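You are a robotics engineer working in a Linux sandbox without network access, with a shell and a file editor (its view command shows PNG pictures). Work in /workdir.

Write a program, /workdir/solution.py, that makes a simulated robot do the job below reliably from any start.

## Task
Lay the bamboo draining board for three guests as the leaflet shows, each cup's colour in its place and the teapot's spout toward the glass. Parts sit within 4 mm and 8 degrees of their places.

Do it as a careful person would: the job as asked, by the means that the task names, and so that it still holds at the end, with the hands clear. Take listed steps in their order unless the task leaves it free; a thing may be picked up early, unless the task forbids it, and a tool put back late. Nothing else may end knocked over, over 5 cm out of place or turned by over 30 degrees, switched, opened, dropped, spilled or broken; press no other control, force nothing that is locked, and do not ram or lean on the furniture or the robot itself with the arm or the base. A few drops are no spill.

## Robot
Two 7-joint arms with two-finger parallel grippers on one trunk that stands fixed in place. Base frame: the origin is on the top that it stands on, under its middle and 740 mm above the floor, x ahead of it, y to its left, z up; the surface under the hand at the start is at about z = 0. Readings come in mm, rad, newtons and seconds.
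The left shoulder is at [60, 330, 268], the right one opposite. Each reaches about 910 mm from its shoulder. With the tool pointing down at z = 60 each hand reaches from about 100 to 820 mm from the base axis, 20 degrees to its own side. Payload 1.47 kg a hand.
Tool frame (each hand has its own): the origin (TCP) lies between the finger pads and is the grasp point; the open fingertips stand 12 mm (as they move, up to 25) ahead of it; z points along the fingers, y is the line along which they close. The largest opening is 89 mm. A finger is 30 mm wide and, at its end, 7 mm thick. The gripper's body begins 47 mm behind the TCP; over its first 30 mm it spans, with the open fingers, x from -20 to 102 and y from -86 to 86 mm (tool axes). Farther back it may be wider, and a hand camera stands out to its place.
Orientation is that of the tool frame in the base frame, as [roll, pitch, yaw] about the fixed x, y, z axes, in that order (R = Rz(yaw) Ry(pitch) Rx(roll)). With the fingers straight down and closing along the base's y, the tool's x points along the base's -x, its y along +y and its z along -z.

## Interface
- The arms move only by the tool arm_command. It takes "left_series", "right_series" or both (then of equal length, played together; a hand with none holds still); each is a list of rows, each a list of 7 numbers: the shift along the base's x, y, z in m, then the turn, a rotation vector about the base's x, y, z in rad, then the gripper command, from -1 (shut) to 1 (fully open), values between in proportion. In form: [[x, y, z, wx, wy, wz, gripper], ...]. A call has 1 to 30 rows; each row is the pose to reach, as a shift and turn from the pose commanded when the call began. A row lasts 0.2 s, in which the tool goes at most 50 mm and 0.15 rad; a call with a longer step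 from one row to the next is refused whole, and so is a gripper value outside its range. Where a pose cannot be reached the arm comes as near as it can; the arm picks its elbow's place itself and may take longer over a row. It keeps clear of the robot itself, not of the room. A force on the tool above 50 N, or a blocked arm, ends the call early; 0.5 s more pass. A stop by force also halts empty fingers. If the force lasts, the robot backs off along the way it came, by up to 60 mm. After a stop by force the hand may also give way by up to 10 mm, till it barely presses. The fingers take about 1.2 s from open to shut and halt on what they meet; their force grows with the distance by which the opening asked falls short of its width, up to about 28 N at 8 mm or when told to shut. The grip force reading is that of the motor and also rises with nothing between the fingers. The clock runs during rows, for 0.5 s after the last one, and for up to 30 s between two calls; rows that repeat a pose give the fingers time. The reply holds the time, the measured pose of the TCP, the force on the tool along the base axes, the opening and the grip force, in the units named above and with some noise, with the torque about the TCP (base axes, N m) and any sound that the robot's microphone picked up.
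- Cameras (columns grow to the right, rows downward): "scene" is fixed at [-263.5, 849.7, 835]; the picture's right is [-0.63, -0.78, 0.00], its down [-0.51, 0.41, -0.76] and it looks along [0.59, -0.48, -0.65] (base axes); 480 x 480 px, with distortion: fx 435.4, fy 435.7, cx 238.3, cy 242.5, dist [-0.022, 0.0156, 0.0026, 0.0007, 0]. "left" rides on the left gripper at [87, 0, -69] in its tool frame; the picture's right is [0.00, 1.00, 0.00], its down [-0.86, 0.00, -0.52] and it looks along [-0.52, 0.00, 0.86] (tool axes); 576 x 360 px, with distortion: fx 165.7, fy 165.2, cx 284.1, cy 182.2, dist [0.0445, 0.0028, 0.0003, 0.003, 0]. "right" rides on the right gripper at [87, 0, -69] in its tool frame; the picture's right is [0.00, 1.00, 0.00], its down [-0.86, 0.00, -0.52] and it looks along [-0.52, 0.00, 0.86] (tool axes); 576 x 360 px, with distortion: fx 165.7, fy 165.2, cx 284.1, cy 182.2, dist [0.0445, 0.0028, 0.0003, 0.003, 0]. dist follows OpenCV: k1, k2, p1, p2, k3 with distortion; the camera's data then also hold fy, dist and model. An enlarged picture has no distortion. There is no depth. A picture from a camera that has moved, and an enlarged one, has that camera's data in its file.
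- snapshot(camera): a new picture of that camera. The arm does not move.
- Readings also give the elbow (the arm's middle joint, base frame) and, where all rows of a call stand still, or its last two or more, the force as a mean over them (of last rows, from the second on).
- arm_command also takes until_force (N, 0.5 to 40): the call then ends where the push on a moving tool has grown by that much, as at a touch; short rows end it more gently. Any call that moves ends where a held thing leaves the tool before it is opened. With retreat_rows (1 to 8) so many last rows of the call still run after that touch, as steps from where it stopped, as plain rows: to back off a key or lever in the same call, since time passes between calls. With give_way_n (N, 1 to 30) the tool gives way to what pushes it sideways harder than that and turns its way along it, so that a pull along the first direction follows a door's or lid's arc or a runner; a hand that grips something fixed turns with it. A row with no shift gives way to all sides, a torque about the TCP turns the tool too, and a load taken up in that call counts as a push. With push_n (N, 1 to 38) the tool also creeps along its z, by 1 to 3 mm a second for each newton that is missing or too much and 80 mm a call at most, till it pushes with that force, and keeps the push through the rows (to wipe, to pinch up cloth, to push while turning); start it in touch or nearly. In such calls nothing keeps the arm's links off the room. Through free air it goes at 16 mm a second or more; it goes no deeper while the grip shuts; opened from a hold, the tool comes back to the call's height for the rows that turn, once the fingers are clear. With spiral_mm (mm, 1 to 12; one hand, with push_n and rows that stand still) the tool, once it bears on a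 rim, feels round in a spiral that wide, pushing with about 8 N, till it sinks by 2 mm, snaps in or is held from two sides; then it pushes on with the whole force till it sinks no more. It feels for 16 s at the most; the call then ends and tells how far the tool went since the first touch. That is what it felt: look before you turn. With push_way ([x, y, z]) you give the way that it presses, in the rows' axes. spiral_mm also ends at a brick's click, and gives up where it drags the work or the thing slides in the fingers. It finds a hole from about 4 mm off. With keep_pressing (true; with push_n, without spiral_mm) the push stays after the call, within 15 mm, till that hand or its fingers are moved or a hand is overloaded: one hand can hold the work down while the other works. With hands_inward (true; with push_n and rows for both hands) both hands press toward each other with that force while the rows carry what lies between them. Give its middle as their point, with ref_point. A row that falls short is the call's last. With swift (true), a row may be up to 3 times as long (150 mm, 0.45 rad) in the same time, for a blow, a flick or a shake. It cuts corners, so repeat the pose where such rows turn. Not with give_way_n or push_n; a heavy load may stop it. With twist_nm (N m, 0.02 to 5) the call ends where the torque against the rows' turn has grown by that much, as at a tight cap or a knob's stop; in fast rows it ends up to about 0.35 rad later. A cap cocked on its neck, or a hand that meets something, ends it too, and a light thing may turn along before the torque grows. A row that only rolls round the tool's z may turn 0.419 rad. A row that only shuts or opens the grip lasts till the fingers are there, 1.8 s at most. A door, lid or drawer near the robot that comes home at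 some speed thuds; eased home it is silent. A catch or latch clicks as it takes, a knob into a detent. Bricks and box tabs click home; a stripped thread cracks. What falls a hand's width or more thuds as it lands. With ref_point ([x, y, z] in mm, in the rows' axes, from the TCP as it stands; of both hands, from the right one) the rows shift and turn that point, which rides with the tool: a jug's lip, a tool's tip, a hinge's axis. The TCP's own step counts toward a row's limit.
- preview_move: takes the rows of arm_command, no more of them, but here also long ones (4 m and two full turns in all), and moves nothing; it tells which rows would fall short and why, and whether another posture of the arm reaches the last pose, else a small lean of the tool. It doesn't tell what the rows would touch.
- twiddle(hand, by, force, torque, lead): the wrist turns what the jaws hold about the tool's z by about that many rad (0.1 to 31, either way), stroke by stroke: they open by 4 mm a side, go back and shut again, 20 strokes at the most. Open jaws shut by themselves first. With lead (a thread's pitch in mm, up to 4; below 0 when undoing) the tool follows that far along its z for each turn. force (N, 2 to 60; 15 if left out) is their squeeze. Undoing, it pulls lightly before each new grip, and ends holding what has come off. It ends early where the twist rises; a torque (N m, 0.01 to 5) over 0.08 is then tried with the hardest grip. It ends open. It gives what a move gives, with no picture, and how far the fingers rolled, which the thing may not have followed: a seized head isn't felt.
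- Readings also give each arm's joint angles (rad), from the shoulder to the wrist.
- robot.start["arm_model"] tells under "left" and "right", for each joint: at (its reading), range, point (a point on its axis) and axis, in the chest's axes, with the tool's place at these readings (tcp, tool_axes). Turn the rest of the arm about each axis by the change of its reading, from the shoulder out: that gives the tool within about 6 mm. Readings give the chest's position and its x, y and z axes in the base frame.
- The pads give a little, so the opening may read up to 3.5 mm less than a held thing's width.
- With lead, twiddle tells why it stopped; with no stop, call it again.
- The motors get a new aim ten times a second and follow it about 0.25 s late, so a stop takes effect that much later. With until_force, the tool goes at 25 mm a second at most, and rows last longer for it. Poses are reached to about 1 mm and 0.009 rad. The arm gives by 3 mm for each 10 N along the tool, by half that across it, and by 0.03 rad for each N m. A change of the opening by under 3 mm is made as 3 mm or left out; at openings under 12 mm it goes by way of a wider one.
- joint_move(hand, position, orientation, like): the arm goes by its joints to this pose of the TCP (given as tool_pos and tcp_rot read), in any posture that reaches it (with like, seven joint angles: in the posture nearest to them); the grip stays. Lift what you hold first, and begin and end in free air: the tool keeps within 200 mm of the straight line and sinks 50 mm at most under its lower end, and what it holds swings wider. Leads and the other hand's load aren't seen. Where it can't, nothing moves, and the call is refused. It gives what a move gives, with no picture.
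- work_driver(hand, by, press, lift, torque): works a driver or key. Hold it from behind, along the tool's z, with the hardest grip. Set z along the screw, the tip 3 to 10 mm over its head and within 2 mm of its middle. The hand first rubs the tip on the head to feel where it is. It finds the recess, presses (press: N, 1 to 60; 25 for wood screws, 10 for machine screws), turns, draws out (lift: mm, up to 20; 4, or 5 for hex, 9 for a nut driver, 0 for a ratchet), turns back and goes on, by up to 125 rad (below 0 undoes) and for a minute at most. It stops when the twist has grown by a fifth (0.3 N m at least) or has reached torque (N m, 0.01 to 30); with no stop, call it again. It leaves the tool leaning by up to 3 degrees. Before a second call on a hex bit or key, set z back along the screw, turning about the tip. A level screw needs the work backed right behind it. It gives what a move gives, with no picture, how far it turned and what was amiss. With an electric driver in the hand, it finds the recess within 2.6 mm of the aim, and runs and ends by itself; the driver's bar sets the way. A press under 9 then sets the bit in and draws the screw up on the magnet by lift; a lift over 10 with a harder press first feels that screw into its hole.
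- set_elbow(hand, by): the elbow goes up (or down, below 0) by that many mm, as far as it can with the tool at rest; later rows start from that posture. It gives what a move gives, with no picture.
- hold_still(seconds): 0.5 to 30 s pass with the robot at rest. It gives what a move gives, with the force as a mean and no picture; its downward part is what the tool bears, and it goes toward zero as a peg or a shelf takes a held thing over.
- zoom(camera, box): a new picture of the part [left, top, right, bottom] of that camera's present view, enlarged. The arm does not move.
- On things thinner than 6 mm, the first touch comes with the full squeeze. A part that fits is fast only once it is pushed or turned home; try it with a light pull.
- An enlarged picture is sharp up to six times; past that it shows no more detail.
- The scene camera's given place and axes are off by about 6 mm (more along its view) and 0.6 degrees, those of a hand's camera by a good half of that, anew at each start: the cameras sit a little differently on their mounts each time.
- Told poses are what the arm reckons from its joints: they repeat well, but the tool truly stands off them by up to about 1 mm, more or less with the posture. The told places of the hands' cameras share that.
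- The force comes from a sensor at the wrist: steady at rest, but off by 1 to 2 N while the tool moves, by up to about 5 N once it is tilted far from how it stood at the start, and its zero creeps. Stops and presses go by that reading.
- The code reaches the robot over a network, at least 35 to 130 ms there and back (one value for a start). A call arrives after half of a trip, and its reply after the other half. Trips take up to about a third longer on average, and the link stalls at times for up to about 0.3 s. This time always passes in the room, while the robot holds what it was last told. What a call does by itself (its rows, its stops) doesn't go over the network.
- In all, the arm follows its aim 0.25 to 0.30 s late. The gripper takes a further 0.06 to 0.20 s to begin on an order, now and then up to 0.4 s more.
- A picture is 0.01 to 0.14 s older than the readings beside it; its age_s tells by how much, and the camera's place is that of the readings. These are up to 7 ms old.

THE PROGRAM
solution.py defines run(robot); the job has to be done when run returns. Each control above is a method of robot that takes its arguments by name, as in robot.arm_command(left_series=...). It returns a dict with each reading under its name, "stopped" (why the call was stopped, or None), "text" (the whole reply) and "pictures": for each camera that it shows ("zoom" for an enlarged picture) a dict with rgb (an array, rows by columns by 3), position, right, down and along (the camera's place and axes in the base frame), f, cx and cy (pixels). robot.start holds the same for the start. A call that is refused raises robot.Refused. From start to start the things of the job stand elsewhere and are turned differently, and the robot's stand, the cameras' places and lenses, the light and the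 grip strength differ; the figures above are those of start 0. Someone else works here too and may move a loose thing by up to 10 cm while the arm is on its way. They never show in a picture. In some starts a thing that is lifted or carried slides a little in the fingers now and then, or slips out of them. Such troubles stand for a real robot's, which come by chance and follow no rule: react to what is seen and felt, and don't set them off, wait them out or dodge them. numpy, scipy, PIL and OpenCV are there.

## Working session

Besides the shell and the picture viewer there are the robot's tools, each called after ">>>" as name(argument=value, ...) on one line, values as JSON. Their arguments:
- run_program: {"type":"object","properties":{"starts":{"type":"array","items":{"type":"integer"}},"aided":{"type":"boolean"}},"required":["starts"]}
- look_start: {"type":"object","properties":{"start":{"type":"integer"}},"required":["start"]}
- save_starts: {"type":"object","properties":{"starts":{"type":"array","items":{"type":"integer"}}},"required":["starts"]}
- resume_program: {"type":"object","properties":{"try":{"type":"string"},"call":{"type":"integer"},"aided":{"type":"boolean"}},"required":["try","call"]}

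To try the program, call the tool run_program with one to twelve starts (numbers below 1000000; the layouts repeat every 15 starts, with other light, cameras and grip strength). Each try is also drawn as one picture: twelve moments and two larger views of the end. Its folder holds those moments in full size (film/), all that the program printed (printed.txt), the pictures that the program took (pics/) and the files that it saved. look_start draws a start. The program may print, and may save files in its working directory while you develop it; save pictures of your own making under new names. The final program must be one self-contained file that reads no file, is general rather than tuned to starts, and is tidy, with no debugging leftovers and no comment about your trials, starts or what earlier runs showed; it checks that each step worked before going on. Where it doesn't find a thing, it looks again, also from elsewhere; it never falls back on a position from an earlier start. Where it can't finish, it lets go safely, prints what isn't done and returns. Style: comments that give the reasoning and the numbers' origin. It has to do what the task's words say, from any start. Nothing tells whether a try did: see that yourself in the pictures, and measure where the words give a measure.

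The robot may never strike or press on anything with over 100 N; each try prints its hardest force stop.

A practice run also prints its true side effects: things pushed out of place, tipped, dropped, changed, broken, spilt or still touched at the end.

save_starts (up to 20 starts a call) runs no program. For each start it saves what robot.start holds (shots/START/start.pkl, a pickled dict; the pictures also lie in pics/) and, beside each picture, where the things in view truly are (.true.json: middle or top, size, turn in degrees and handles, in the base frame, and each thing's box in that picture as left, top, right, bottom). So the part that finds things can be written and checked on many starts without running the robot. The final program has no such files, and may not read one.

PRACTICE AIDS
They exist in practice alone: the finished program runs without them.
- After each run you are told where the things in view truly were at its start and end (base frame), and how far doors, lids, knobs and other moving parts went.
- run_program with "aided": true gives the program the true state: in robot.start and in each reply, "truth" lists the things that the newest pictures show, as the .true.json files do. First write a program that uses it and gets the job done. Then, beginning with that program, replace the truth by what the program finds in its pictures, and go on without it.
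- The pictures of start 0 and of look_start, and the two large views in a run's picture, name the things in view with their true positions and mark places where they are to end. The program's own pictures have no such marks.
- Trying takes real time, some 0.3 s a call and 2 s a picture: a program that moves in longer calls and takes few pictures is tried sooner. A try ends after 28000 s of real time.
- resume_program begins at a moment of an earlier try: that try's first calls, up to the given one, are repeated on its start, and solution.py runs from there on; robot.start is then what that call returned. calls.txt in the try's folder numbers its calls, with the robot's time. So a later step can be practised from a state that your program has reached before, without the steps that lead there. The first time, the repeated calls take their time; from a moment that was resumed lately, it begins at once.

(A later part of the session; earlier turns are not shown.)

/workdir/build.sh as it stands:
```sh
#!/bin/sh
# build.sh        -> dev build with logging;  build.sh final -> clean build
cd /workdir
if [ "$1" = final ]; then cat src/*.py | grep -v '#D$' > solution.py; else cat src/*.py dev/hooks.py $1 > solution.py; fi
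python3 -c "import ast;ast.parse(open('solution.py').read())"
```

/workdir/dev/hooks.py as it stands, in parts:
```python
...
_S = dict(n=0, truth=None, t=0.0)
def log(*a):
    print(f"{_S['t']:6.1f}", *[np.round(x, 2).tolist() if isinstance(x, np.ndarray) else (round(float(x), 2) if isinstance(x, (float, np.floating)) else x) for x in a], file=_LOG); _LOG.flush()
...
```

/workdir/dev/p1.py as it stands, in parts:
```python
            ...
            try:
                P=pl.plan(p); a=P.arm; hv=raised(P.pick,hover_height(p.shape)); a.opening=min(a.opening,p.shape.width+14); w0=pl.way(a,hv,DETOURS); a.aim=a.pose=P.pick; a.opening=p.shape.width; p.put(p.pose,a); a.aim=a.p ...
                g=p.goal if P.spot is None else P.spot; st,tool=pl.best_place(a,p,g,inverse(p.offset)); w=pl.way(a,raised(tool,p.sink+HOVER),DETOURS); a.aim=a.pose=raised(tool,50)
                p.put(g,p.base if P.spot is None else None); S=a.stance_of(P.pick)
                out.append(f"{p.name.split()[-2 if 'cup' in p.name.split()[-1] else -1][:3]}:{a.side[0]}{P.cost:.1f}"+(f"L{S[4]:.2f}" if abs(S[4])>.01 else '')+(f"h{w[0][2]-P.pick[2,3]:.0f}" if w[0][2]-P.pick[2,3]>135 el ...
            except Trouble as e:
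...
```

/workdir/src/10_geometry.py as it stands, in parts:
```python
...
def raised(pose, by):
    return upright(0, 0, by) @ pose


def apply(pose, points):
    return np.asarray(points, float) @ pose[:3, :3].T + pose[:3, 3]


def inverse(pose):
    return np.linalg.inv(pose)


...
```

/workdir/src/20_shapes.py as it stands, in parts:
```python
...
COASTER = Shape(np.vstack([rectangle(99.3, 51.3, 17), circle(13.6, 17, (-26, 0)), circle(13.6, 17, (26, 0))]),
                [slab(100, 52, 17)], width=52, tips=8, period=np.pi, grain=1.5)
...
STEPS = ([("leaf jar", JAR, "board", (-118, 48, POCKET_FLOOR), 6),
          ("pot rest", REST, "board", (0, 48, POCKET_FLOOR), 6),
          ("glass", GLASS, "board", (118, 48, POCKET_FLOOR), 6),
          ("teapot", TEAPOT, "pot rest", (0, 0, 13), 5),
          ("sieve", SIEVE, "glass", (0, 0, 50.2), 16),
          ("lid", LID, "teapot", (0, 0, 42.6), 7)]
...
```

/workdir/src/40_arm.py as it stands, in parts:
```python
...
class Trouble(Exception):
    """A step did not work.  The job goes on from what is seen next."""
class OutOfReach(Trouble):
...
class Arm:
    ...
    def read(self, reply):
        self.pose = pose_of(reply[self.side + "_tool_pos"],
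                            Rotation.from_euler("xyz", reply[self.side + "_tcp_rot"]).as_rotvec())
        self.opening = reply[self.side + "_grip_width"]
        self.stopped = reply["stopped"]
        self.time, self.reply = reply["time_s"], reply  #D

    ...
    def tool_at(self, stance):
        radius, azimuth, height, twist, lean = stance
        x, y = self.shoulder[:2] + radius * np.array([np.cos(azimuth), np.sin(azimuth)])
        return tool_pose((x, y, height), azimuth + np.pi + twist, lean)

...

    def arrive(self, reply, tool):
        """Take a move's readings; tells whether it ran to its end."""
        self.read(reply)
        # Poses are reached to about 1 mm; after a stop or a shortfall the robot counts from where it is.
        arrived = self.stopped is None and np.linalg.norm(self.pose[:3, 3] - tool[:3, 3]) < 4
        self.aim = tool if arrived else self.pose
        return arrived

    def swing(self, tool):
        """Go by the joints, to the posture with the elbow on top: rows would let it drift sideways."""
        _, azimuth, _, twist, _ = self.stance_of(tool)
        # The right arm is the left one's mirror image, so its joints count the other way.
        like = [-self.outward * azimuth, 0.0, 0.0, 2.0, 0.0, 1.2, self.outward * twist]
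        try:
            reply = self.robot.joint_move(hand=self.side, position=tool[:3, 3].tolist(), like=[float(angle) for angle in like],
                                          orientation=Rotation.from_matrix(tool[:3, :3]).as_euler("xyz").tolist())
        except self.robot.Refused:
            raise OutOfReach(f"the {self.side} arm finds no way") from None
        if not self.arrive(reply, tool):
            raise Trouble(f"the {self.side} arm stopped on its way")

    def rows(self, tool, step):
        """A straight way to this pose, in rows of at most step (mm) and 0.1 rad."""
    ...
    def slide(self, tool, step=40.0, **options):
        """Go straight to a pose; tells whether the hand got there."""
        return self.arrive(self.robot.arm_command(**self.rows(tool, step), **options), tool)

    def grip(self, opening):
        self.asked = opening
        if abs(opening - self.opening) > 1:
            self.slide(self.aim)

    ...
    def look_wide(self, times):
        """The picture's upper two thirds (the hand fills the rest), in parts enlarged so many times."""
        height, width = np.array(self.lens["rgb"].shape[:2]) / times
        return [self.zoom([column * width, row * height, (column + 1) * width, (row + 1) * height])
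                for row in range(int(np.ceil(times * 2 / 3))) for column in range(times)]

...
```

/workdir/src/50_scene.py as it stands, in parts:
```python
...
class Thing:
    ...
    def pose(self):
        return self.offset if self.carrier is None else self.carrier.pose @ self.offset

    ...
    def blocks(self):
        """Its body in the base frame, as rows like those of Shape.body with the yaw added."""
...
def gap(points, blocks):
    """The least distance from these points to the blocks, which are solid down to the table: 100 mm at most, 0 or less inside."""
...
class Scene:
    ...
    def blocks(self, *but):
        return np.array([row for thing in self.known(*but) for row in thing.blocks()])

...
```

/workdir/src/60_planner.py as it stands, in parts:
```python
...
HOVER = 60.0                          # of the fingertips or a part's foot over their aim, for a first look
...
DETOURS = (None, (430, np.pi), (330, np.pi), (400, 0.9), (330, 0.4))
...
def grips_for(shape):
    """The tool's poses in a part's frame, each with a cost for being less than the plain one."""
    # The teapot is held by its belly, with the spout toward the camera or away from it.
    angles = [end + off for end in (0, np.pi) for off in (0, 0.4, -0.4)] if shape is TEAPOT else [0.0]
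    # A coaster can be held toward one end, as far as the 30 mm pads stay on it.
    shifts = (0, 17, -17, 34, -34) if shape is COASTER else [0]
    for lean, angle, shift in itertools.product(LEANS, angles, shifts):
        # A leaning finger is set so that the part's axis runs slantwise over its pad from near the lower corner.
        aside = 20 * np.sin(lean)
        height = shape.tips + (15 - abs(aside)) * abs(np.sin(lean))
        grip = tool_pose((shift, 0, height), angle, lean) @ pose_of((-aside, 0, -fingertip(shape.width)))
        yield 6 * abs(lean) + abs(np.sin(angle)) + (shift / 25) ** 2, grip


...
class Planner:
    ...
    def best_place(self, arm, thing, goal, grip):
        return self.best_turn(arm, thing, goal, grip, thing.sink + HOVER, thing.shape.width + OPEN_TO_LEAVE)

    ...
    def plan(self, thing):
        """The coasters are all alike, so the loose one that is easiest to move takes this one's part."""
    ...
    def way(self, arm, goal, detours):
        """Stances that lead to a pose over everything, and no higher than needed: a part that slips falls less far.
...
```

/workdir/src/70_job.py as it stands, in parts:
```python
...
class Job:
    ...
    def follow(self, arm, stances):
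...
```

```bash
cd /workdir; python3 - <<'EOF'
import sys; sys.path.insert(0,'dev'); from ed import sub
sub('60_planner.py', [('''    # A coaster can be held toward one end, as far as the 30 mm pads stay on it.
''','''    # A coaster can be held toward one end, as far as the 30 mm pads stay on it.  That is
    # a last resort once its middle is outside them: if it slips then, it falls end over end.
'''),('(shift / 25) ** 2','(shift / 20) ** 4')])
s=open('dev/p1.py').read()
s=s.replace("+('v' if len(w)>2 else '')","+(f'S{(inverse(pp)@P.pick)[0,3]:.0f}' if p.shape is COASTER and abs((inverse(pp)@P.pick)[0,3])>12 else '')+('v' if len(w)>2 else '')").replace("P=pl.plan(p); a=P.arm;","P=pl.plan(p); pp=p.pose; a=P.arm;")
open('dev/p1.py','w').write(s)
EOF
(python3 dev/p1.py 0 1 2 3 4 5 6 7 > /tmp/a.txt &  python3 dev/p1.py 8 9 10 11 12 13 14 > /tmp/b.txt; wait); cat /tmp/a.txt /tmp/b.txt
```

```text
0 28s jar:l0.1 res:l0.0 gla:r0.0 tea:l0.2 sie:l0.0 lid:l0.0 coa:l4.7L0.52S-20 coa:l2.3L0.35 coa:l0.7h140 aro:l2.1L0.17 aro:l1.6L0.17h140 aro:r0.0 tas:l3.1L0.35h140 tas:r1.1h140 tas:r0.0
1 17s jar:l0.1 res:l0.0v gla:l0.1 tea:l0.0 sie:r0.0 lid:l0.0 coa:l0.0 coa:l2.1L0.17S17 coa:r7.9L0.17h140S34->[500.0, -380.0] coa:r0.6h140 aro:r0.0h140 aro:l0.0 aro:r0.0h140 tas:r0.0h140 tas:r0.0h140 tas:l0.0
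2 29s jar:r0.0 res:r0.0 gla:r0.0 tea:r0.2 sie:r0.0 lid:r0.0 coa:l0.0 coa:l0.0v coa:l8.8S-34->[260.0, 40.0] coa:l1.6S17 aro:r0.0h140 aro:r0.3h140 aro:r1.0L0.17 tas:r0.0h140 tas:r1.4L0.17 tas:r1.3L0.17
3 10s jar:l0.0 res:l1.0L0.17 gla:l1.6L0.17h140 tea:l0.2 sie:r0.0 lid:l0.0 coa:l2.6L0.35 coa:l0.1 coa:l1.3h140 aro:r0.4 aro:r0.0h140 aro:l0.0 tas:r0.2h140 tas:r0.0h140 tas:r0.0
4 15s jar:r0.0 res:l1.1L0.17h140 gla:r2.6L0.35 tea:l0.1h155 sie:r0.0 lid:l0.0 coa:r0.0 coa:r1.3L-0.17 coa:l4.8L-0.52h140 aro:r0.0h140 aro:r0.0h140 aro:r0.0h140 tas:r2.1L0.17 tas:r0.0h140 tas:r0.7
5 10s jar:r0.0 res:l0.0 gla:r0.0 tea:r0.9 sie:r0.0 lid:l0.0 coa:l0.0 coa:r0.0 coa:l2.1L0.17S-17v aro:r0.0h140 aro:r0.0 aro:r1.1L0.17h140 tas:r0.0h140 tas:r0.3h140 tas:r2.0L0.17h140
6 10s jar:r0.0 res:l2.1L0.35 gla:r2.0L0.17 tea:l0.3v sie:r2.3L0.35 lid:l0.0 coa:r0.2 coa:l0.1h140 coa:r1.5 aro:r0.0 aro:r2.2L0.35h140v aro:r2.1L0.35 tas:r0.0h140 tas:l0.0 tas:r0.0
7 11s jar:l0.0 res:l0.0 gla:l0.0 tea:l0.2 sie:r0.0 lid:l0.0 coa:l2.3L0.35 coa:l2.4L0.35 coa:l0.7h140v aro:l1.0 aro:l1.0L0.17h140 aro:r0.0h140 tas:l1.6L0.17 tas:r0.6h140 tas:r0.0
8 8s jar:l0.0 res:l2.1L0.35 gla:r0.0 tea:l0.3 sie:r0.0 lid:l0.0 coa:l0.2 coa:r0.7 coa:l2.0L-0.17h140S-17 aro:l1.3L0.17 aro:l0.0 aro:r0.0 tas:l0.0h140 tas:r2.1L0.35 tas:r0.0
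9 10s jar:l0.0 res:l1.3L0.17 gla:r0.0 tea:l0.3 sie:l0.0 lid:l0.0 coa:l2.2L0.17 coa:l0.1 coa:l2.7L0.35h140 aro:l1.2L0.17 aro:l0.0 aro:l1.1L0.17 tas:r0.4 tas:r0.0h140 tas:r0.0
10 16s jar:r0.0 res:l0.0 gla:r2.1L0.35 tea:l0.2 sie:r0.0 lid:l0.0 coa:l0.0 coa:l0.1 coa:l3.7L0.52S20 aro:l0.0 aro:r0.0h140 aro:r0.0h140 tas:r2.9L0.35 tas:r0.0h140 tas:l0.3
11 11s jar:l0.0 res:l0.0 gla:l0.0 tea:l0.2 sie:r0.0 lid:l0.0 coa:l2.3L0.17S17 coa:l0.1h140 coa:l2.8L0.35h140S-18 aro:l1.1L0.17 aro:r1.9L0.17 aro:l0.0 tas:r0.2h140 tas:r0.0h140 tas:r0.0h170
12 11s jar:l0.0 res:l0.0 gla:r0.0 tea:l1.1L0.17 sie:r0.0 lid:l0.0v coa:l0.1 coa:l0.1 coa:l0.7h140 aro:l2.4L0.35 aro:l0.0h140 aro:l0.0 tas:l0.1 tas:r0.0h140 tas:r0.0
13 12s jar:l0.1 res:l0.0 gla:r1.0L0.17 tea:l0.3 sie:r0.0 lid:l0.0 coa:r0.9S-17 coa:l0.2h140 coa:l4.1L0.52h140S20 aro:l1.1L0.17h140 aro:l0.0 aro:l0.0 tas:r0.0h140 tas:l0.0h140 tas:r1.1L0.17h170
14 16s jar:l0.0 res:l0.0 gla:r3.1L0.52 tea:l0.2 sie:l0.1 lid:l0.0 coa:r0.5S17v coa:l0.1h140 coa:l3.6L-0.52h140 aro:r0.8h140 aro:r0.0h140 aro:r0.0 tas:r0.0h155 tas:r0.0h140 tas:r0.0
```

```bash
cd /workdir; python3 - <<'EOF'
import sys; sys.path.insert(0,'dev'); from ed import sub
sub('60_planner.py', [('(shift / 20) ** 4','(shift / 20) ** 2'),('(0, 17, -17, 34, -34)','(0, 12, -12, 23, -23, 34, -34)'),
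('''    # A coaster can be held toward one end, as far as the 30 mm pads stay on it.  That is
    # a last resort once its middle is outside them: if it slips then, it falls end over end.
''','''    # A coaster can be held toward one end, as far as the 30 mm pads stay on it; but
    # the farther out it is held, the likelier it is to fall end over end if it slips.
''')])
EOF
(python3 dev/p1.py 1 0 4 5 8 > /tmp/a.txt &  python3 dev/p1.py 2 10 11 13 14 > /tmp/b.txt; wait); cat /tmp/a.txt /tmp/b.txt | sed -E 's/jar.*lid:[^ ]*//; s/aro.*//'
```

```text
1 11s  coa:l0.0 coa:l2.2L0.17S12 coa:r4.1L0.17h140S34 
0 36s  coa:l5.0L0.52S-15 coa:l2.3L0.35 coa:l0.7h140 
4 18s  coa:r0.0 coa:r1.3L-0.17 coa:l4.7L-0.52h140S-15 
5 9s  coa:l0.0 coa:r0.0 coa:r2.4L0.35h140 
8 8s  coa:l0.2 coa:r0.6 coa:l2.1L0.17h140S-12 
2 22s  coa:l0.0 coa:l0.0v coa:l4.4S-34v 
10 15s  coa:l0.0 coa:l0.1 coa:l3.5L0.52S15 
11 10s  coa:l2.3L0.17S12 coa:l0.1h140 coa:l2.8L0.35h140S-13 
13 11s  coa:r0.8 coa:l0.2h140 coa:l3.9L0.52h140S15 
14 14s  coa:r0.4v coa:l0.1h140 coa:l3.6L0.52h140S-15 
```

```bash
cd /workdir; python3 - <<'EOF'
import sys; sys.path.insert(0,'dev'); from ed import sub
sub('40_arm.py', [('''    def arrive(self, reply, tool):
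        """Take a move's readings; tells whether it ran to its end."""
        self.read(reply)
''','''    def go(self, tool, control, **arguments):
        """Have this control of the robot bring the tool to a pose; tells whether it got there."""
        try:
            self.read(control(**arguments))
        except self.robot.Refused:
            raise OutOfReach(f"the {self.side} arm finds no way") from None
'''),
('''        try:
            reply = self.robot.joint_move(hand=self.side, position=tool[:3, 3].tolist(), like=[float(angle) for angle in like],
                                          orientation=Rotation.from_matrix(tool[:3, :3]).as_euler("xyz").tolist())
        except self.robot.Refused:
            raise OutOfReach(f"the {self.side} arm finds no way") from None
        if not self.arrive(reply, tool):
''','''        if not self.go(tool, self.robot.joint_move, hand=self.side, position=tool[:3, 3].tolist(),
                       orientation=Rotation.from_matrix(tool[:3, :3]).as_euler("xyz").tolist(),
                       like=[float(angle) for angle in like]):
'''),
('''        return self.arrive(self.robot.arm_command(**self.rows(tool, step), **options), tool)''','''        return self.go(tool, self.robot.arm_command, **self.rows(tool, step), **options)''')])
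EOF
./build.sh final; python3 - <<'EOF'
import ast,collections,re
src=open('/workdir/solution.py').read(); T=ast.parse(src)
defs=set()
for n in ast.walk(T):
    if isinstance(n,(ast.FunctionDef,ast.ClassDef)): defs.add(n.name)
    if isinstance(n,ast.alias): defs.add(n.asname or n.name)
    if isinstance(n,ast.Name) and isinstance(n.ctx,ast.Store): defs.add(n.id)
    if isinstance(n,ast.Attribute) and isinstance(n.ctx,ast.Store): defs.add(n.attr)
loads=collections.Counter([n.id for n in ast.walk(T) if isinstance(n,ast.Name) and isinstance(n.ctx,ast.Load)]+[n.attr for n in ast.walk(T) if isinstance(n,ast.Attribute) and isinstance(n.ctx,ast.Load)])
print('unused',[d for d in defs if not loads[d]])
for f in ast.walk(T):
    if isinstance(f,ast.FunctionDef):
        st={n.id for n in ast.walk(f) if isinstance(n,ast.Name) and isinstance(n.ctx,ast.Store)}|{a.arg for a in f.args.args}
        ld={n.id for n in ast.walk(f) if isinstance(n,ast.Name) and isinstance(n.ctx,ast.Load)}
        if st-ld-{'_','self'}: print(f.name,st-ld-{'_','self'})
L=src.splitlines(); print(len(L),'lines; >130:',sum(len(l)>130 for l in L),'>120:',sum(len(l)>120 for l in L)); print(re.findall(r'\b(?:log|dump)\(.{20}',src))
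EOF
head -20 solution.py
```

```text
unused ['run', '__init__', '_', '__post_init__']
1769 lines; >130: 4 >120: 29
['log(green / red) and log', 'log(colours + 10.0)), ax']
import itertools
from collections import Counter
from dataclasses import dataclass
from functools import cache, cached_property

import cv2
import numpy as np
from scipy import fft, ndimage
from scipy.spatial import Delaunay
from scipy.spatial.transform import Rotation

# ---------------------------------------------------------------------------
# Geometry.  Lengths are in mm, angles in rad, poses are 4 x 4 matrices.
# ---------------------------------------------------------------------------

UP = np.array([0.0, 0.0, 1.0])


def pose_of(position=(0, 0, 0), turn=(0, 0, 0)):
    pose = np.eye(4)
```

```bash
cd /workdir; cat > dev/x10.py <<'EOF'

# dev only: let parts go in mid-carry, over the board or near its edge
_rng = np.random.default_rng(int(_tm.time() * 1000) % 2**31)
_victims = list(_rng.choice([s[0] for s in STEPS[1:]], 4, replace=False))
_carry = Job.carry
def _drop_carry(self, thing, spot, sink):
    if thing.name in _victims and spot is None:
        _victims.remove(thing.name); arm = thing.carrier
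        _, tool = self.planner.best_place(arm, thing, thing.goal, inverse(thing.offset))
        st = self.planner.way(arm, raised(tool, sink + HOVER), DETOURS)
        board = np.array(self.scene.board.blocks()); opts = []
        for k, (a, b) in enumerate(zip(st, st[1:])):
            for u in np.linspace(0, 1, 40):
                s = a + u * (b - a); p = (arm.tool_at(s) @ thing.offset)[:3, 3]
                if gap(np.array([(p[0], p[1], 0)]), board) < 25: opts.append((k, s))
        k, s = opts[_rng.integers(len(opts))]
        self.follow(arm, list(st[:k + 1]) + [s])
        asked = arm.asked; log('DROP', thing.name, 'from', (inverse(self.scene.board.pose) @ thing.pose)[:3, 3])
        arm.grip(thing.shape.width + 12); arm.slide(raised(arm.aim, 15)); arm.grip(asked)
        v = arm.look_wide(1); key = thing.name.split()[-1]
        T = [t for t in _S['truth'] if key in t['name']]
        if T:
            t = min(T, key=lambda t: np.hypot(*(np.array(t['centre'][:2]) - thing.pose[:2, 3])))
            log('LANDED', t['name'], apply(inverse(self.scene.board.pose), t['centre']), 'tilt', t.get('tilt')); print('dropped', t['name'], 'tilt', t.get('tilt'), 'z', t['centre'][2])
        raise Trouble(f"the {thing.name} has slipped")
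    return _carry(self, thing, spot, sink)
Job.carry = _drop_carry
EOF
./build.sh dev/x10.py; awk 'length>120{print FILENAME": "FNR": "length}' src/*.py | wc -l
```

```text
35
```

>>> run_program(starts=[165,166,168,170,172,173], aided=true)

```text
start 165: the program ran to its end; ended at 1502 s after 1791 calls; force stops 0; side effects: none; picture: runs/024_start165/film.png
truly, at the start (base frame, mm): bamboo draining board middle [291.0, 266.0, 18.0], turned -81.0 degrees; oblong coaster middle [264.0, 531.0, 9.0], turned 92.0 degrees; green aroma cup middle [479.0, 147.0, 25.0], turned 91.0 degrees; green tasting cup middle [451.0, 22.0, 16.0], turned -96.0 degrees; oblong coaster middle [349.0, 535.0, 9.0], turned -91.0 degrees; white aroma cup middle [308.0, -218.0, 25.0], turned 62.0 degrees; white tasting cup middle [526.0, -183.0, 16.0], turned 118.0 degrees; oblong coaster middle [456.0, 538.0, 9.0], turned -142.0 degrees; blue aroma cup middle [373.0, -5.0, 25.0], turned -133.0 degrees; blue tasting cup middle [554.0, -80.0, 16.0], turned -118.0 degrees; stone pot rest middle [326.0, 665.0, 9.0], turned 91.0 degrees; small clay teapot middle [429.0, 771.0, 25.0], turned -140.0 degrees; small clay lid middle [559.0, 573.0, 15.0], turned -71.0 degrees; glass sharing cup middle [398.0, -118.0, 33.0], turned 122.0 degrees; steel leaf sieve middle [129.0, -67.0, 13.0], turned -58.0 degrees; black leaf jar middle [535.0, 39.0, 37.0], turned -3.0 degrees
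truly, at the end (base frame, mm): bamboo draining board middle [291.0, 266.0, 18.0], turned -81.0 degrees; oblong coaster middle [264.0, 531.0, 9.0], turned 92.0 degrees; green aroma cup middle [479.0, 147.0, 25.0], turned 91.0 degrees; green tasting cup middle [451.0, 22.0, 16.0], turned -96.0 degrees; oblong coaster middle [349.0, 535.0, 9.0], turned -91.0 degrees; white aroma cup middle [308.0, -218.0, 25.0], turned 62.0 degrees; white tasting cup middle [526.0, -183.0, 16.0], turned 118.0 degrees; oblong coaster middle [456.0, 538.0, 9.0], turned -142.0 degrees; blue aroma cup middle [373.0, -5.0, 25.0], turned -133.0 degrees; blue tasting cup middle [554.0, -80.0, 16.0], turned -118.0 degrees; stone pot rest middle [340.0, 274.0, 38.0], turned 40.0 degrees; small clay teapot middle [340.0, 275.0, 67.0], turned -81.0 degrees; small clay lid middle [428.0, 220.0, 12.0], turned -19.0 degrees; glass sharing cup middle [357.0, 157.0, 62.0], turned 146.0 degrees; steel leaf sieve middle [356.0, 155.0, 92.0], turned -35.0 degrees; black leaf jar middle [320.0, 390.0, 66.0], turned 21.0 degrees
dropped steel leaf sieve tilt 0 z 92.0
the sieve has slipped
dropped small clay lid tilt 130 z 12.0
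the lid has slipped
the lid is not where it was
the lid is not where it was
the lid is not where it was
the lid is not where it was
things have moved round the lid
no hand has room to move the lid
no hand has room to move the lid
the lid is not where it was
the lid is not where it was
things have moved round the lid
no hand has room to move the lid
things have moved round the lid
no hand has room to move the lid
no hand has room to move the lid
giving up on the lid
Not done: lid, green cups' coaster, white cups' coaster, blue cups' coaster, green aroma cup, white aroma cup, blue aroma cup, green tasting cup, white tasting cup, blue tasting cup

start 166: the program ran to its end; ended at 1060 s after 921 calls; force stops 0; side effects: none; picture: runs/024_start166/film.png
truly, at the start (base frame, mm): bamboo draining board middle [320.0, 60.0, 18.0], turned -90.0 degrees; oblong coaster middle [117.0, 9.0, 9.0], turned 73.0 degrees; green aroma cup middle [471.0, -262.0, 25.0], turned 25.0 degrees; green tasting cup middle [466.0, -190.0, 16.0], turned 1.0 degrees; oblong coaster middle [460.0, 295.0, 9.0], turned -174.0 degrees; white aroma cup middle [112.0, -123.0, 25.0], turned 53.0 degrees; white tasting cup middle [359.0, -417.0, 16.0], turned -54.0 degrees; oblong coaster middle [153.0, 167.0, 9.0], turned -94.0 degrees; blue aroma cup middle [535.0, -233.0, 25.0], turned -10.0 degrees; blue tasting cup middle [382.0, -257.0, 16.0], turned 94.0 degrees; stone pot rest middle [629.0, 405.0, 9.0], turned -143.0 degrees; small clay teapot middle [480.0, 579.0, 25.0], turned 22.0 degrees; small clay lid middle [519.0, 403.0, 15.0], turned -159.0 degrees; glass sharing cup middle [253.0, -264.0, 33.0], turned -45.0 degrees; steel leaf sieve middle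 [555.0, -331.0, 13.0], turned -170.0 degrees; black leaf jar middle [480.0, -100.0, 37.0], turned 171.0 degrees
truly, at the end (base frame, mm): bamboo draining board middle [320.0, 60.0, 18.0], turned -90.0 degrees; oblong coaster middle [117.0, 9.0, 9.0], turned 73.0 degrees; green aroma cup middle [471.0, -262.0, 25.0], turned 25.0 degrees; green tasting cup middle [466.0, -190.0, 16.0], turned 1.0 degrees; oblong coaster middle [460.0, 295.0, 9.0], turned -174.0 degrees; white aroma cup middle [112.0, -123.0, 25.0], turned 53.0 degrees; white tasting cup middle [359.0, -417.0, 16.0], turned -54.0 degrees; oblong coaster middle [153.0, 167.0, 9.0], turned -94.0 degrees; blue aroma cup middle [535.0, -233.0, 25.0], turned -10.0 degrees; blue tasting cup middle [382.0, -257.0, 16.0], turned 94.0 degrees; stone pot rest middle [368.0, 59.0, 38.0], turned 127.0 degrees; small clay teapot middle [369.0, 60.0, 67.0], turned -90.0 degrees; small clay lid middle [519.0, 403.0, 15.0], turned -159.0 degrees; glass sharing cup middle [368.0, -58.0, 62.0], turned -90.0 degrees; steel leaf sieve middle [499.0, -67.0, 13.0], turned 16.0 degrees; black leaf jar middle [368.0, 178.0, 66.0], turned 171.0 degrees
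dropped small clay teapot tilt 0 z 60.0
the teapot has slipped
dropped steel leaf sieve tilt 180 z 13.0
the sieve has slipped
the fingers did not close on the sieve as they should
the fingers did not close on the sieve as they should
the fingers did not close on the sieve as they should
things have moved round the sieve
things have moved round the sieve
things have moved round the sieve
things have moved round the sieve
things have moved round the sieve
things have moved round the sieve
things have moved round the sieve
things have moved round the sieve
things have moved round the sieve
things have moved round the sieve
things have moved round the sieve
giving up on the sieve
Not done: sieve, lid, green cups' coaster, white cups' coaster, blue cups' coaster, green aroma cup, white aroma cup, blue aroma cup, green tasting cup, white tasting cup, blue tasting cup

start 168: the program ran to its end; ended at 1456 s after 1869 calls; force stops 0; side effects: none; picture: runs/024_start168/film.png
truly, at the start (base frame, mm): bamboo draining board middle [318.0, 170.0, 18.0], turned -92.0 degrees; oblong coaster middle [498.0, 347.0, 9.0], turned 83.0 degrees; green aroma cup middle [496.0, 63.0, 25.0], turned -171.0 degrees; green tasting cup middle [439.0, -182.0, 16.0], turned -72.0 degrees; oblong coaster middle [289.0, 463.0, 9.0], turned -79.0 degrees; white aroma cup middle [469.0, 183.0, 25.0], turned -16.0 degrees; white tasting cup middle [485.0, -322.0, 16.0], turned 175.0 degrees; oblong coaster middle [394.0, 432.0, 9.0], turned -98.0 degrees; blue tasting cup middle [357.0, -192.0, 16.0], turned -30.0 degrees; small clay teapot middle [301.0, 606.0, 25.0], turned 127.0 degrees; small clay lid middle [442.0, 567.0, 15.0], turned -145.0 degrees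; steel leaf sieve middle [555.0, -173.0, 13.0], turned -114.0 degrees; black leaf jar middle [382.0, -84.0, 37.0], turned -77.0 degrees; leaflet middle [644.0, 160.0, 133.0], turned -90.0 degrees
truly, at the end (base frame, mm): bamboo draining board middle [318.0, 170.0, 18.0], turned -92.0 degrees; oblong coaster middle [253.0, 171.0, 38.0], turned -92.0 degrees; green aroma cup middle [496.0, 63.0, 25.0], turned -171.0 degrees; green tasting cup middle [439.0, -182.0, 16.0], turned -72.0 degrees; oblong coaster middle [303.0, 281.0, 82.0], turned 160.0 degrees; white aroma cup middle [469.0, 183.0, 25.0], turned -16.0 degrees; white tasting cup middle [485.0, -322.0, 16.0], turned 175.0 degrees; oblong coaster middle [255.0, 284.0, 38.0], turned 88.0 degrees; blue tasting cup middle [357.0, -192.0, 16.0], turned -30.0 degrees; stone pot rest middle [366.0, 169.0, 38.0], turned -145.0 degrees; small clay teapot middle [367.0, 170.0, 67.0], turned -92.0 degrees; small clay lid middle [367.0, 168.0, 100.0], turned 158.0 degrees; glass sharing cup middle [363.0, 51.0, 62.0], turned -42.0 degrees; steel leaf sieve middle [364.0, 52.0, 92.0], turned -71.0 degrees; black leaf jar middle [369.0, 288.0, 66.0], turned -34.0 degrees
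dropped small clay lid tilt 0 z 50.0
the lid has slipped
dropped oblong coaster tilt 33 z 82.0
the white cups' coaster has slipped
things have moved round the blue cups' coaster
the blue cups' coaster is not where it was
things have moved round the blue cups' coaster
the right hand met something
the blue cups' coaster is not where it was
the blue cups' coaster is not where it was
the blue cups' coaster is not where it was
giving up on the blue cups' coaster
Not done: blue cups' coaster, green aroma cup, white aroma cup, blue aroma cup, green tasting cup, white tasting cup, blue tasting cup

start 170: the program ran to its end; ended at 902 s after 1260 calls; force stops 0; side effects: none; picture: runs/024_start170/film.png
truly, at the start (base frame, mm): bamboo draining board middle [288.0, -120.0, 18.0], turned -92.0 degrees; oblong coaster middle [287.0, 181.0, 9.0], turned -84.0 degrees; green aroma cup middle [222.0, -512.0, 25.0], turned -80.0 degrees; green tasting cup middle [470.0, -329.0, 16.0], turned -157.0 degrees; oblong coaster middle [429.0, 244.0, 9.0], turned -24.0 degrees; white aroma cup middle [495.0, -31.0, 25.0], turned 65.0 degrees; white tasting cup middle [276.0, -434.0, 16.0], turned -9.0 degrees; oblong coaster middle [391.0, 142.0, 9.0], turned -166.0 degrees; blue aroma cup middle [580.0, -402.0, 25.0], turned 106.0 degrees; blue tasting cup middle [435.0, -464.0, 16.0], turned 15.0 degrees; stone pot rest middle [383.0, 398.0, 9.0], turned 152.0 degrees; small clay lid middle [537.0, 361.0, 15.0], turned -7.0 degrees; glass sharing cup middle [334.0, -613.0, 33.0], turned 2.0 degrees; steel leaf sieve middle [595.0, -507.0, 13.0], turned 89.0 degrees; black leaf jar middle [454.0, -224.0, 37.0], turned 153.0 degrees; leaflet middle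 [644.0, -140.0, 133.0], turned -90.0 degrees
truly, at the end (base frame, mm): bamboo draining board middle [288.0, -120.0, 18.0], turned -92.0 degrees; oblong coaster middle [287.0, 181.0, 9.0], turned -84.0 degrees; green aroma cup middle [222.0, -512.0, 25.0], turned -80.0 degrees; green tasting cup middle [470.0, -329.0, 16.0], turned -157.0 degrees; oblong coaster middle [429.0, 244.0, 9.0], turned -24.0 degrees; white aroma cup middle [495.0, -31.0, 25.0], turned 65.0 degrees; white tasting cup middle [276.0, -434.0, 16.0], turned -9.0 degrees; oblong coaster middle [391.0, 142.0, 9.0], turned -166.0 degrees; blue aroma cup middle [580.0, -402.0, 25.0], turned 106.0 degrees; blue tasting cup middle [435.0, -464.0, 16.0], turned 15.0 degrees; stone pot rest middle [336.0, -121.0, 38.0], turned 75.0 degrees; small clay teapot middle [290.0, -24.0, 60.0], turned -87.0 degrees; small clay lid middle [537.0, 361.0, 15.0], turned -7.0 degrees; glass sharing cup middle [333.0, -239.0, 62.0], turned 60.0 degrees; steel leaf sieve middle [595.0, -507.0, 13.0], turned 89.0 degrees; black leaf jar middle [340.0, -3.0, 66.0], turned -179.0 degrees
dropped small clay teapot tilt 0 z 60.0
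the teapot has slipped
no hand has room to move the teapot
no hand has room to move the teapot
no hand has room to move the teapot
no hand has room to move the teapot
no hand has room to move the teapot
no hand has room to move the teapot
no hand has room to move the teapot
no hand has room to move the teapot
no hand has room to move the teapot
no hand has room to move the teapot
no hand has room to move the teapot
no hand has room to move the teapot
no hand has room to move the teapot
no hand has room to move the teapot
giving up on the teapot
Not done: teapot, sieve, lid, green cups' coaster, white cups' coaster, blue cups' coaster, green aroma cup, white aroma cup, blue aroma cup, green tasting cup, white tasting cup, blue tasting cup

start 172: the program ran to its end; ended at 941 s after 855 calls; force stops 0; side effects: none; picture: runs/024_start172/film.png
truly, at the start (base frame, mm): bamboo draining board middle [316.0, 276.0, 18.0], turned -90.0 degrees; oblong coaster middle [190.0, 553.0, 9.0], turned -152.0 degrees; green aroma cup middle [216.0, 55.0, 25.0], turned -41.0 degrees; green tasting cup middle [124.0, 81.0, 16.0], turned -159.0 degrees; oblong coaster middle [320.0, 543.0, 9.0], turned -86.0 degrees; white aroma cup middle [482.0, 59.0, 25.0], turned -45.0 degrees; white tasting cup middle [337.0, -109.0, 16.0], turned 42.0 degrees; oblong coaster middle [676.0, 559.0, 9.0], turned 90.0 degrees; blue aroma cup middle [463.0, -14.0, 25.0], turned -111.0 degrees; blue tasting cup middle [519.0, -147.0, 16.0], turned -67.0 degrees; stone pot rest middle [491.0, 425.0, 9.0], turned -79.0 degrees; small clay teapot middle [454.0, 649.0, 25.0], turned -113.0 degrees; small clay lid middle [120.0, 655.0, 15.0], turned -146.0 degrees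; glass sharing cup middle [280.0, -272.0, 33.0], turned -43.0 degrees; steel leaf sieve middle [408.0, -215.0, 13.0], turned -22.0 degrees; black leaf jar middle [352.0, 1.0, 37.0], turned 119.0 degrees
truly, at the end (base frame, mm): bamboo draining board middle [316.0, 276.0, 18.0], turned -90.0 degrees; oblong coaster middle [190.0, 553.0, 9.0], turned -152.0 degrees; green aroma cup middle [216.0, 55.0, 25.0], turned -41.0 degrees; green tasting cup middle [124.0, 81.0, 16.0], turned -159.0 degrees; oblong coaster middle [320.0, 543.0, 9.0], turned -86.0 degrees; white aroma cup middle [482.0, 59.0, 25.0], turned -45.0 degrees; white tasting cup middle [337.0, -109.0, 16.0], turned 42.0 degrees; oblong coaster middle [676.0, 559.0, 9.0], turned 90.0 degrees; blue aroma cup middle [463.0, -14.0, 25.0], turned -111.0 degrees; blue tasting cup middle [519.0, -147.0, 16.0], turned -67.0 degrees; stone pot rest middle [365.0, 276.0, 38.0], turned -139.0 degrees; small clay teapot middle [365.0, 277.0, 67.0], turned -90.0 degrees; small clay lid middle [120.0, 655.0, 15.0], turned -146.0 degrees; glass sharing cup middle [365.0, 158.0, 62.0], turned 2.0 degrees; steel leaf sieve middle [449.0, 179.0, 20.0], turned -141.0 degrees; black leaf jar middle [363.0, 394.0, 66.0], turned 179.0 degrees
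dropped glass sharing cup tilt 0 z 68.0
the glass has slipped
dropped steel leaf sieve tilt 180 z 13.0
the sieve has slipped
things have moved round the sieve
the fingers did not close on the sieve as they should
the fingers did not close on the sieve as they should
things have moved round the sieve
the fingers did not close on the sieve as they should
the sieve has slipped
the fingers did not close on the sieve as they should
things have moved round the sieve
the fingers did not close on the sieve as they should
the fingers did not close on the sieve as they should
the left hand met something
giving up on the sieve
Not done: sieve, lid, green cups' coaster, white cups' coaster, blue cups' coaster, green aroma cup, white aroma cup, blue aroma cup, green tasting cup, white tasting cup, blue tasting cup

start 173: the program ran to its end; ended at 845 s after 811 calls; force stops 0; side effects: none; picture: runs/024_start173/film.png
truly, at the start (base frame, mm): bamboo draining board middle [320.0, 60.0, 18.0], turned -90.0 degrees; green aroma cup middle [239.0, -278.0, 25.0], turned 160.0 degrees; green tasting cup middle [489.0, -30.0, 16.0], turned -81.0 degrees; oblong coaster middle [288.0, 331.0, 9.0], turned -73.0 degrees; white aroma cup middle [235.0, -183.0, 25.0], turned -69.0 degrees; white tasting cup middle [226.0, -346.0, 16.0], turned 86.0 degrees; oblong coaster middle [381.0, 324.0, 9.0], turned -97.0 degrees; blue aroma cup middle [90.0, 65.0, 25.0], turned -74.0 degrees; blue tasting cup middle [430.0, -239.0, 16.0], turned -124.0 degrees; stone pot rest middle [116.0, 168.0, 9.0], turned -147.0 degrees; small clay teapot middle [507.0, 514.0, 25.0], turned -119.0 degrees; small clay lid middle [478.0, 331.0, 15.0], turned 121.0 degrees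; glass sharing cup middle [529.0, -399.0, 33.0], turned -26.0 degrees; steel leaf sieve middle [371.0, -345.0, 13.0], turned -150.0 degrees; black leaf jar middle [475.0, -121.0, 37.0], turned -102.0 degrees; leaflet middle [644.0, 60.0, 133.0], turned -90.0 degrees
truly, at the end (base frame, mm): bamboo draining board middle [320.0, 60.0, 18.0], turned -90.0 degrees; oblong coaster middle [307.0, -1.0, 44.0], turned -88.0 degrees; green aroma cup middle [239.0, -278.0, 25.0], turned 160.0 degrees; green tasting cup middle [489.0, -30.0, 16.0], turned -81.0 degrees; oblong coaster middle [254.0, 60.0, 38.0], turned -91.0 degrees; white aroma cup middle [235.0, -183.0, 25.0], turned -69.0 degrees; white tasting cup middle [226.0, -346.0, 16.0], turned 86.0 degrees; oblong coaster middle [255.0, 173.0, 38.0], turned 90.0 degrees; blue aroma cup middle [90.0, 65.0, 25.0], turned -74.0 degrees; blue tasting cup middle [430.0, -239.0, 16.0], turned -124.0 degrees; stone pot rest middle [368.0, 61.0, 38.0], turned -132.0 degrees; small clay teapot middle [368.0, 60.0, 67.0], turned -90.0 degrees; small clay lid middle [367.0, 59.0, 100.0], turned 77.0 degrees; glass sharing cup middle [368.0, -58.0, 62.0], turned 30.0 degrees; steel leaf sieve middle [367.0, -58.0, 92.0], turned -98.0 degrees; black leaf jar middle [368.0, 179.0, 66.0], turned -87.0 degrees
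dropped steel leaf sieve tilt 0 z 48.0
the sieve has slipped
dropped oblong coaster tilt 0 z 44.0
the blue cups' coaster has slipped
no hand has room to move the blue cups' coaster
no hand has room to move the blue cups' coaster
no hand has room to move the blue cups' coaster
no hand has room to move the blue cups' coaster
no hand has room to move the blue cups' coaster
no hand has room to move the blue cups' coaster
no hand has room to move the blue cups' coaster
no hand has room to move the blue cups' coaster
no hand has room to move the blue cups' coaster
no hand has room to move the blue cups' coaster
no hand has room to move the blue cups' coaster
no hand has room to move the blue cups' coaster
no hand has room to move the blue cups' coaster
no hand has room to move the blue cups' coaster
giving up on the blue cups' coaster
Not done: blue cups' coaster, green aroma cup, white aroma cup, blue aroma cup, green tasting cup, white tasting cup, blue tasting cup
```

```bash
cd /workdir && wc -l src/*.py && cat build.sh && ls runs | tail -30
```

```text
  103 src/10_geometry.py
  186 src/20_shapes.py
  316 src/30_vision.py
  215 src/40_arm.py
  245 src/50_scene.py
  234 src/60_planner.py
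  490 src/70_job.py
 1789 total
#!/bin/sh
# build.sh        -> dev build with logging;  build.sh final -> clean build
cd /workdir
if [ "$1" = final ]; then cat src/*.py | grep -v '#D$' > solution.py; else cat src/*.py dev/hooks.py $1 > solution.py; fi
python3 -c "import ast;ast.parse(open('solution.py').read())"
021_start120
021_start122
021_start127
021_start128
021_start129
021_start133
021_start134
021_start145
022_start150
022_start151
022_start153
022_start154
022_start155
022_start156
022_start161
022_start162
023_start152
023_start157
023_start158
023_start159
023_start160
023_start163
023_start164
023_start176
024_start165
024_start166
024_start168
024_start170
024_start172
024_start173
```

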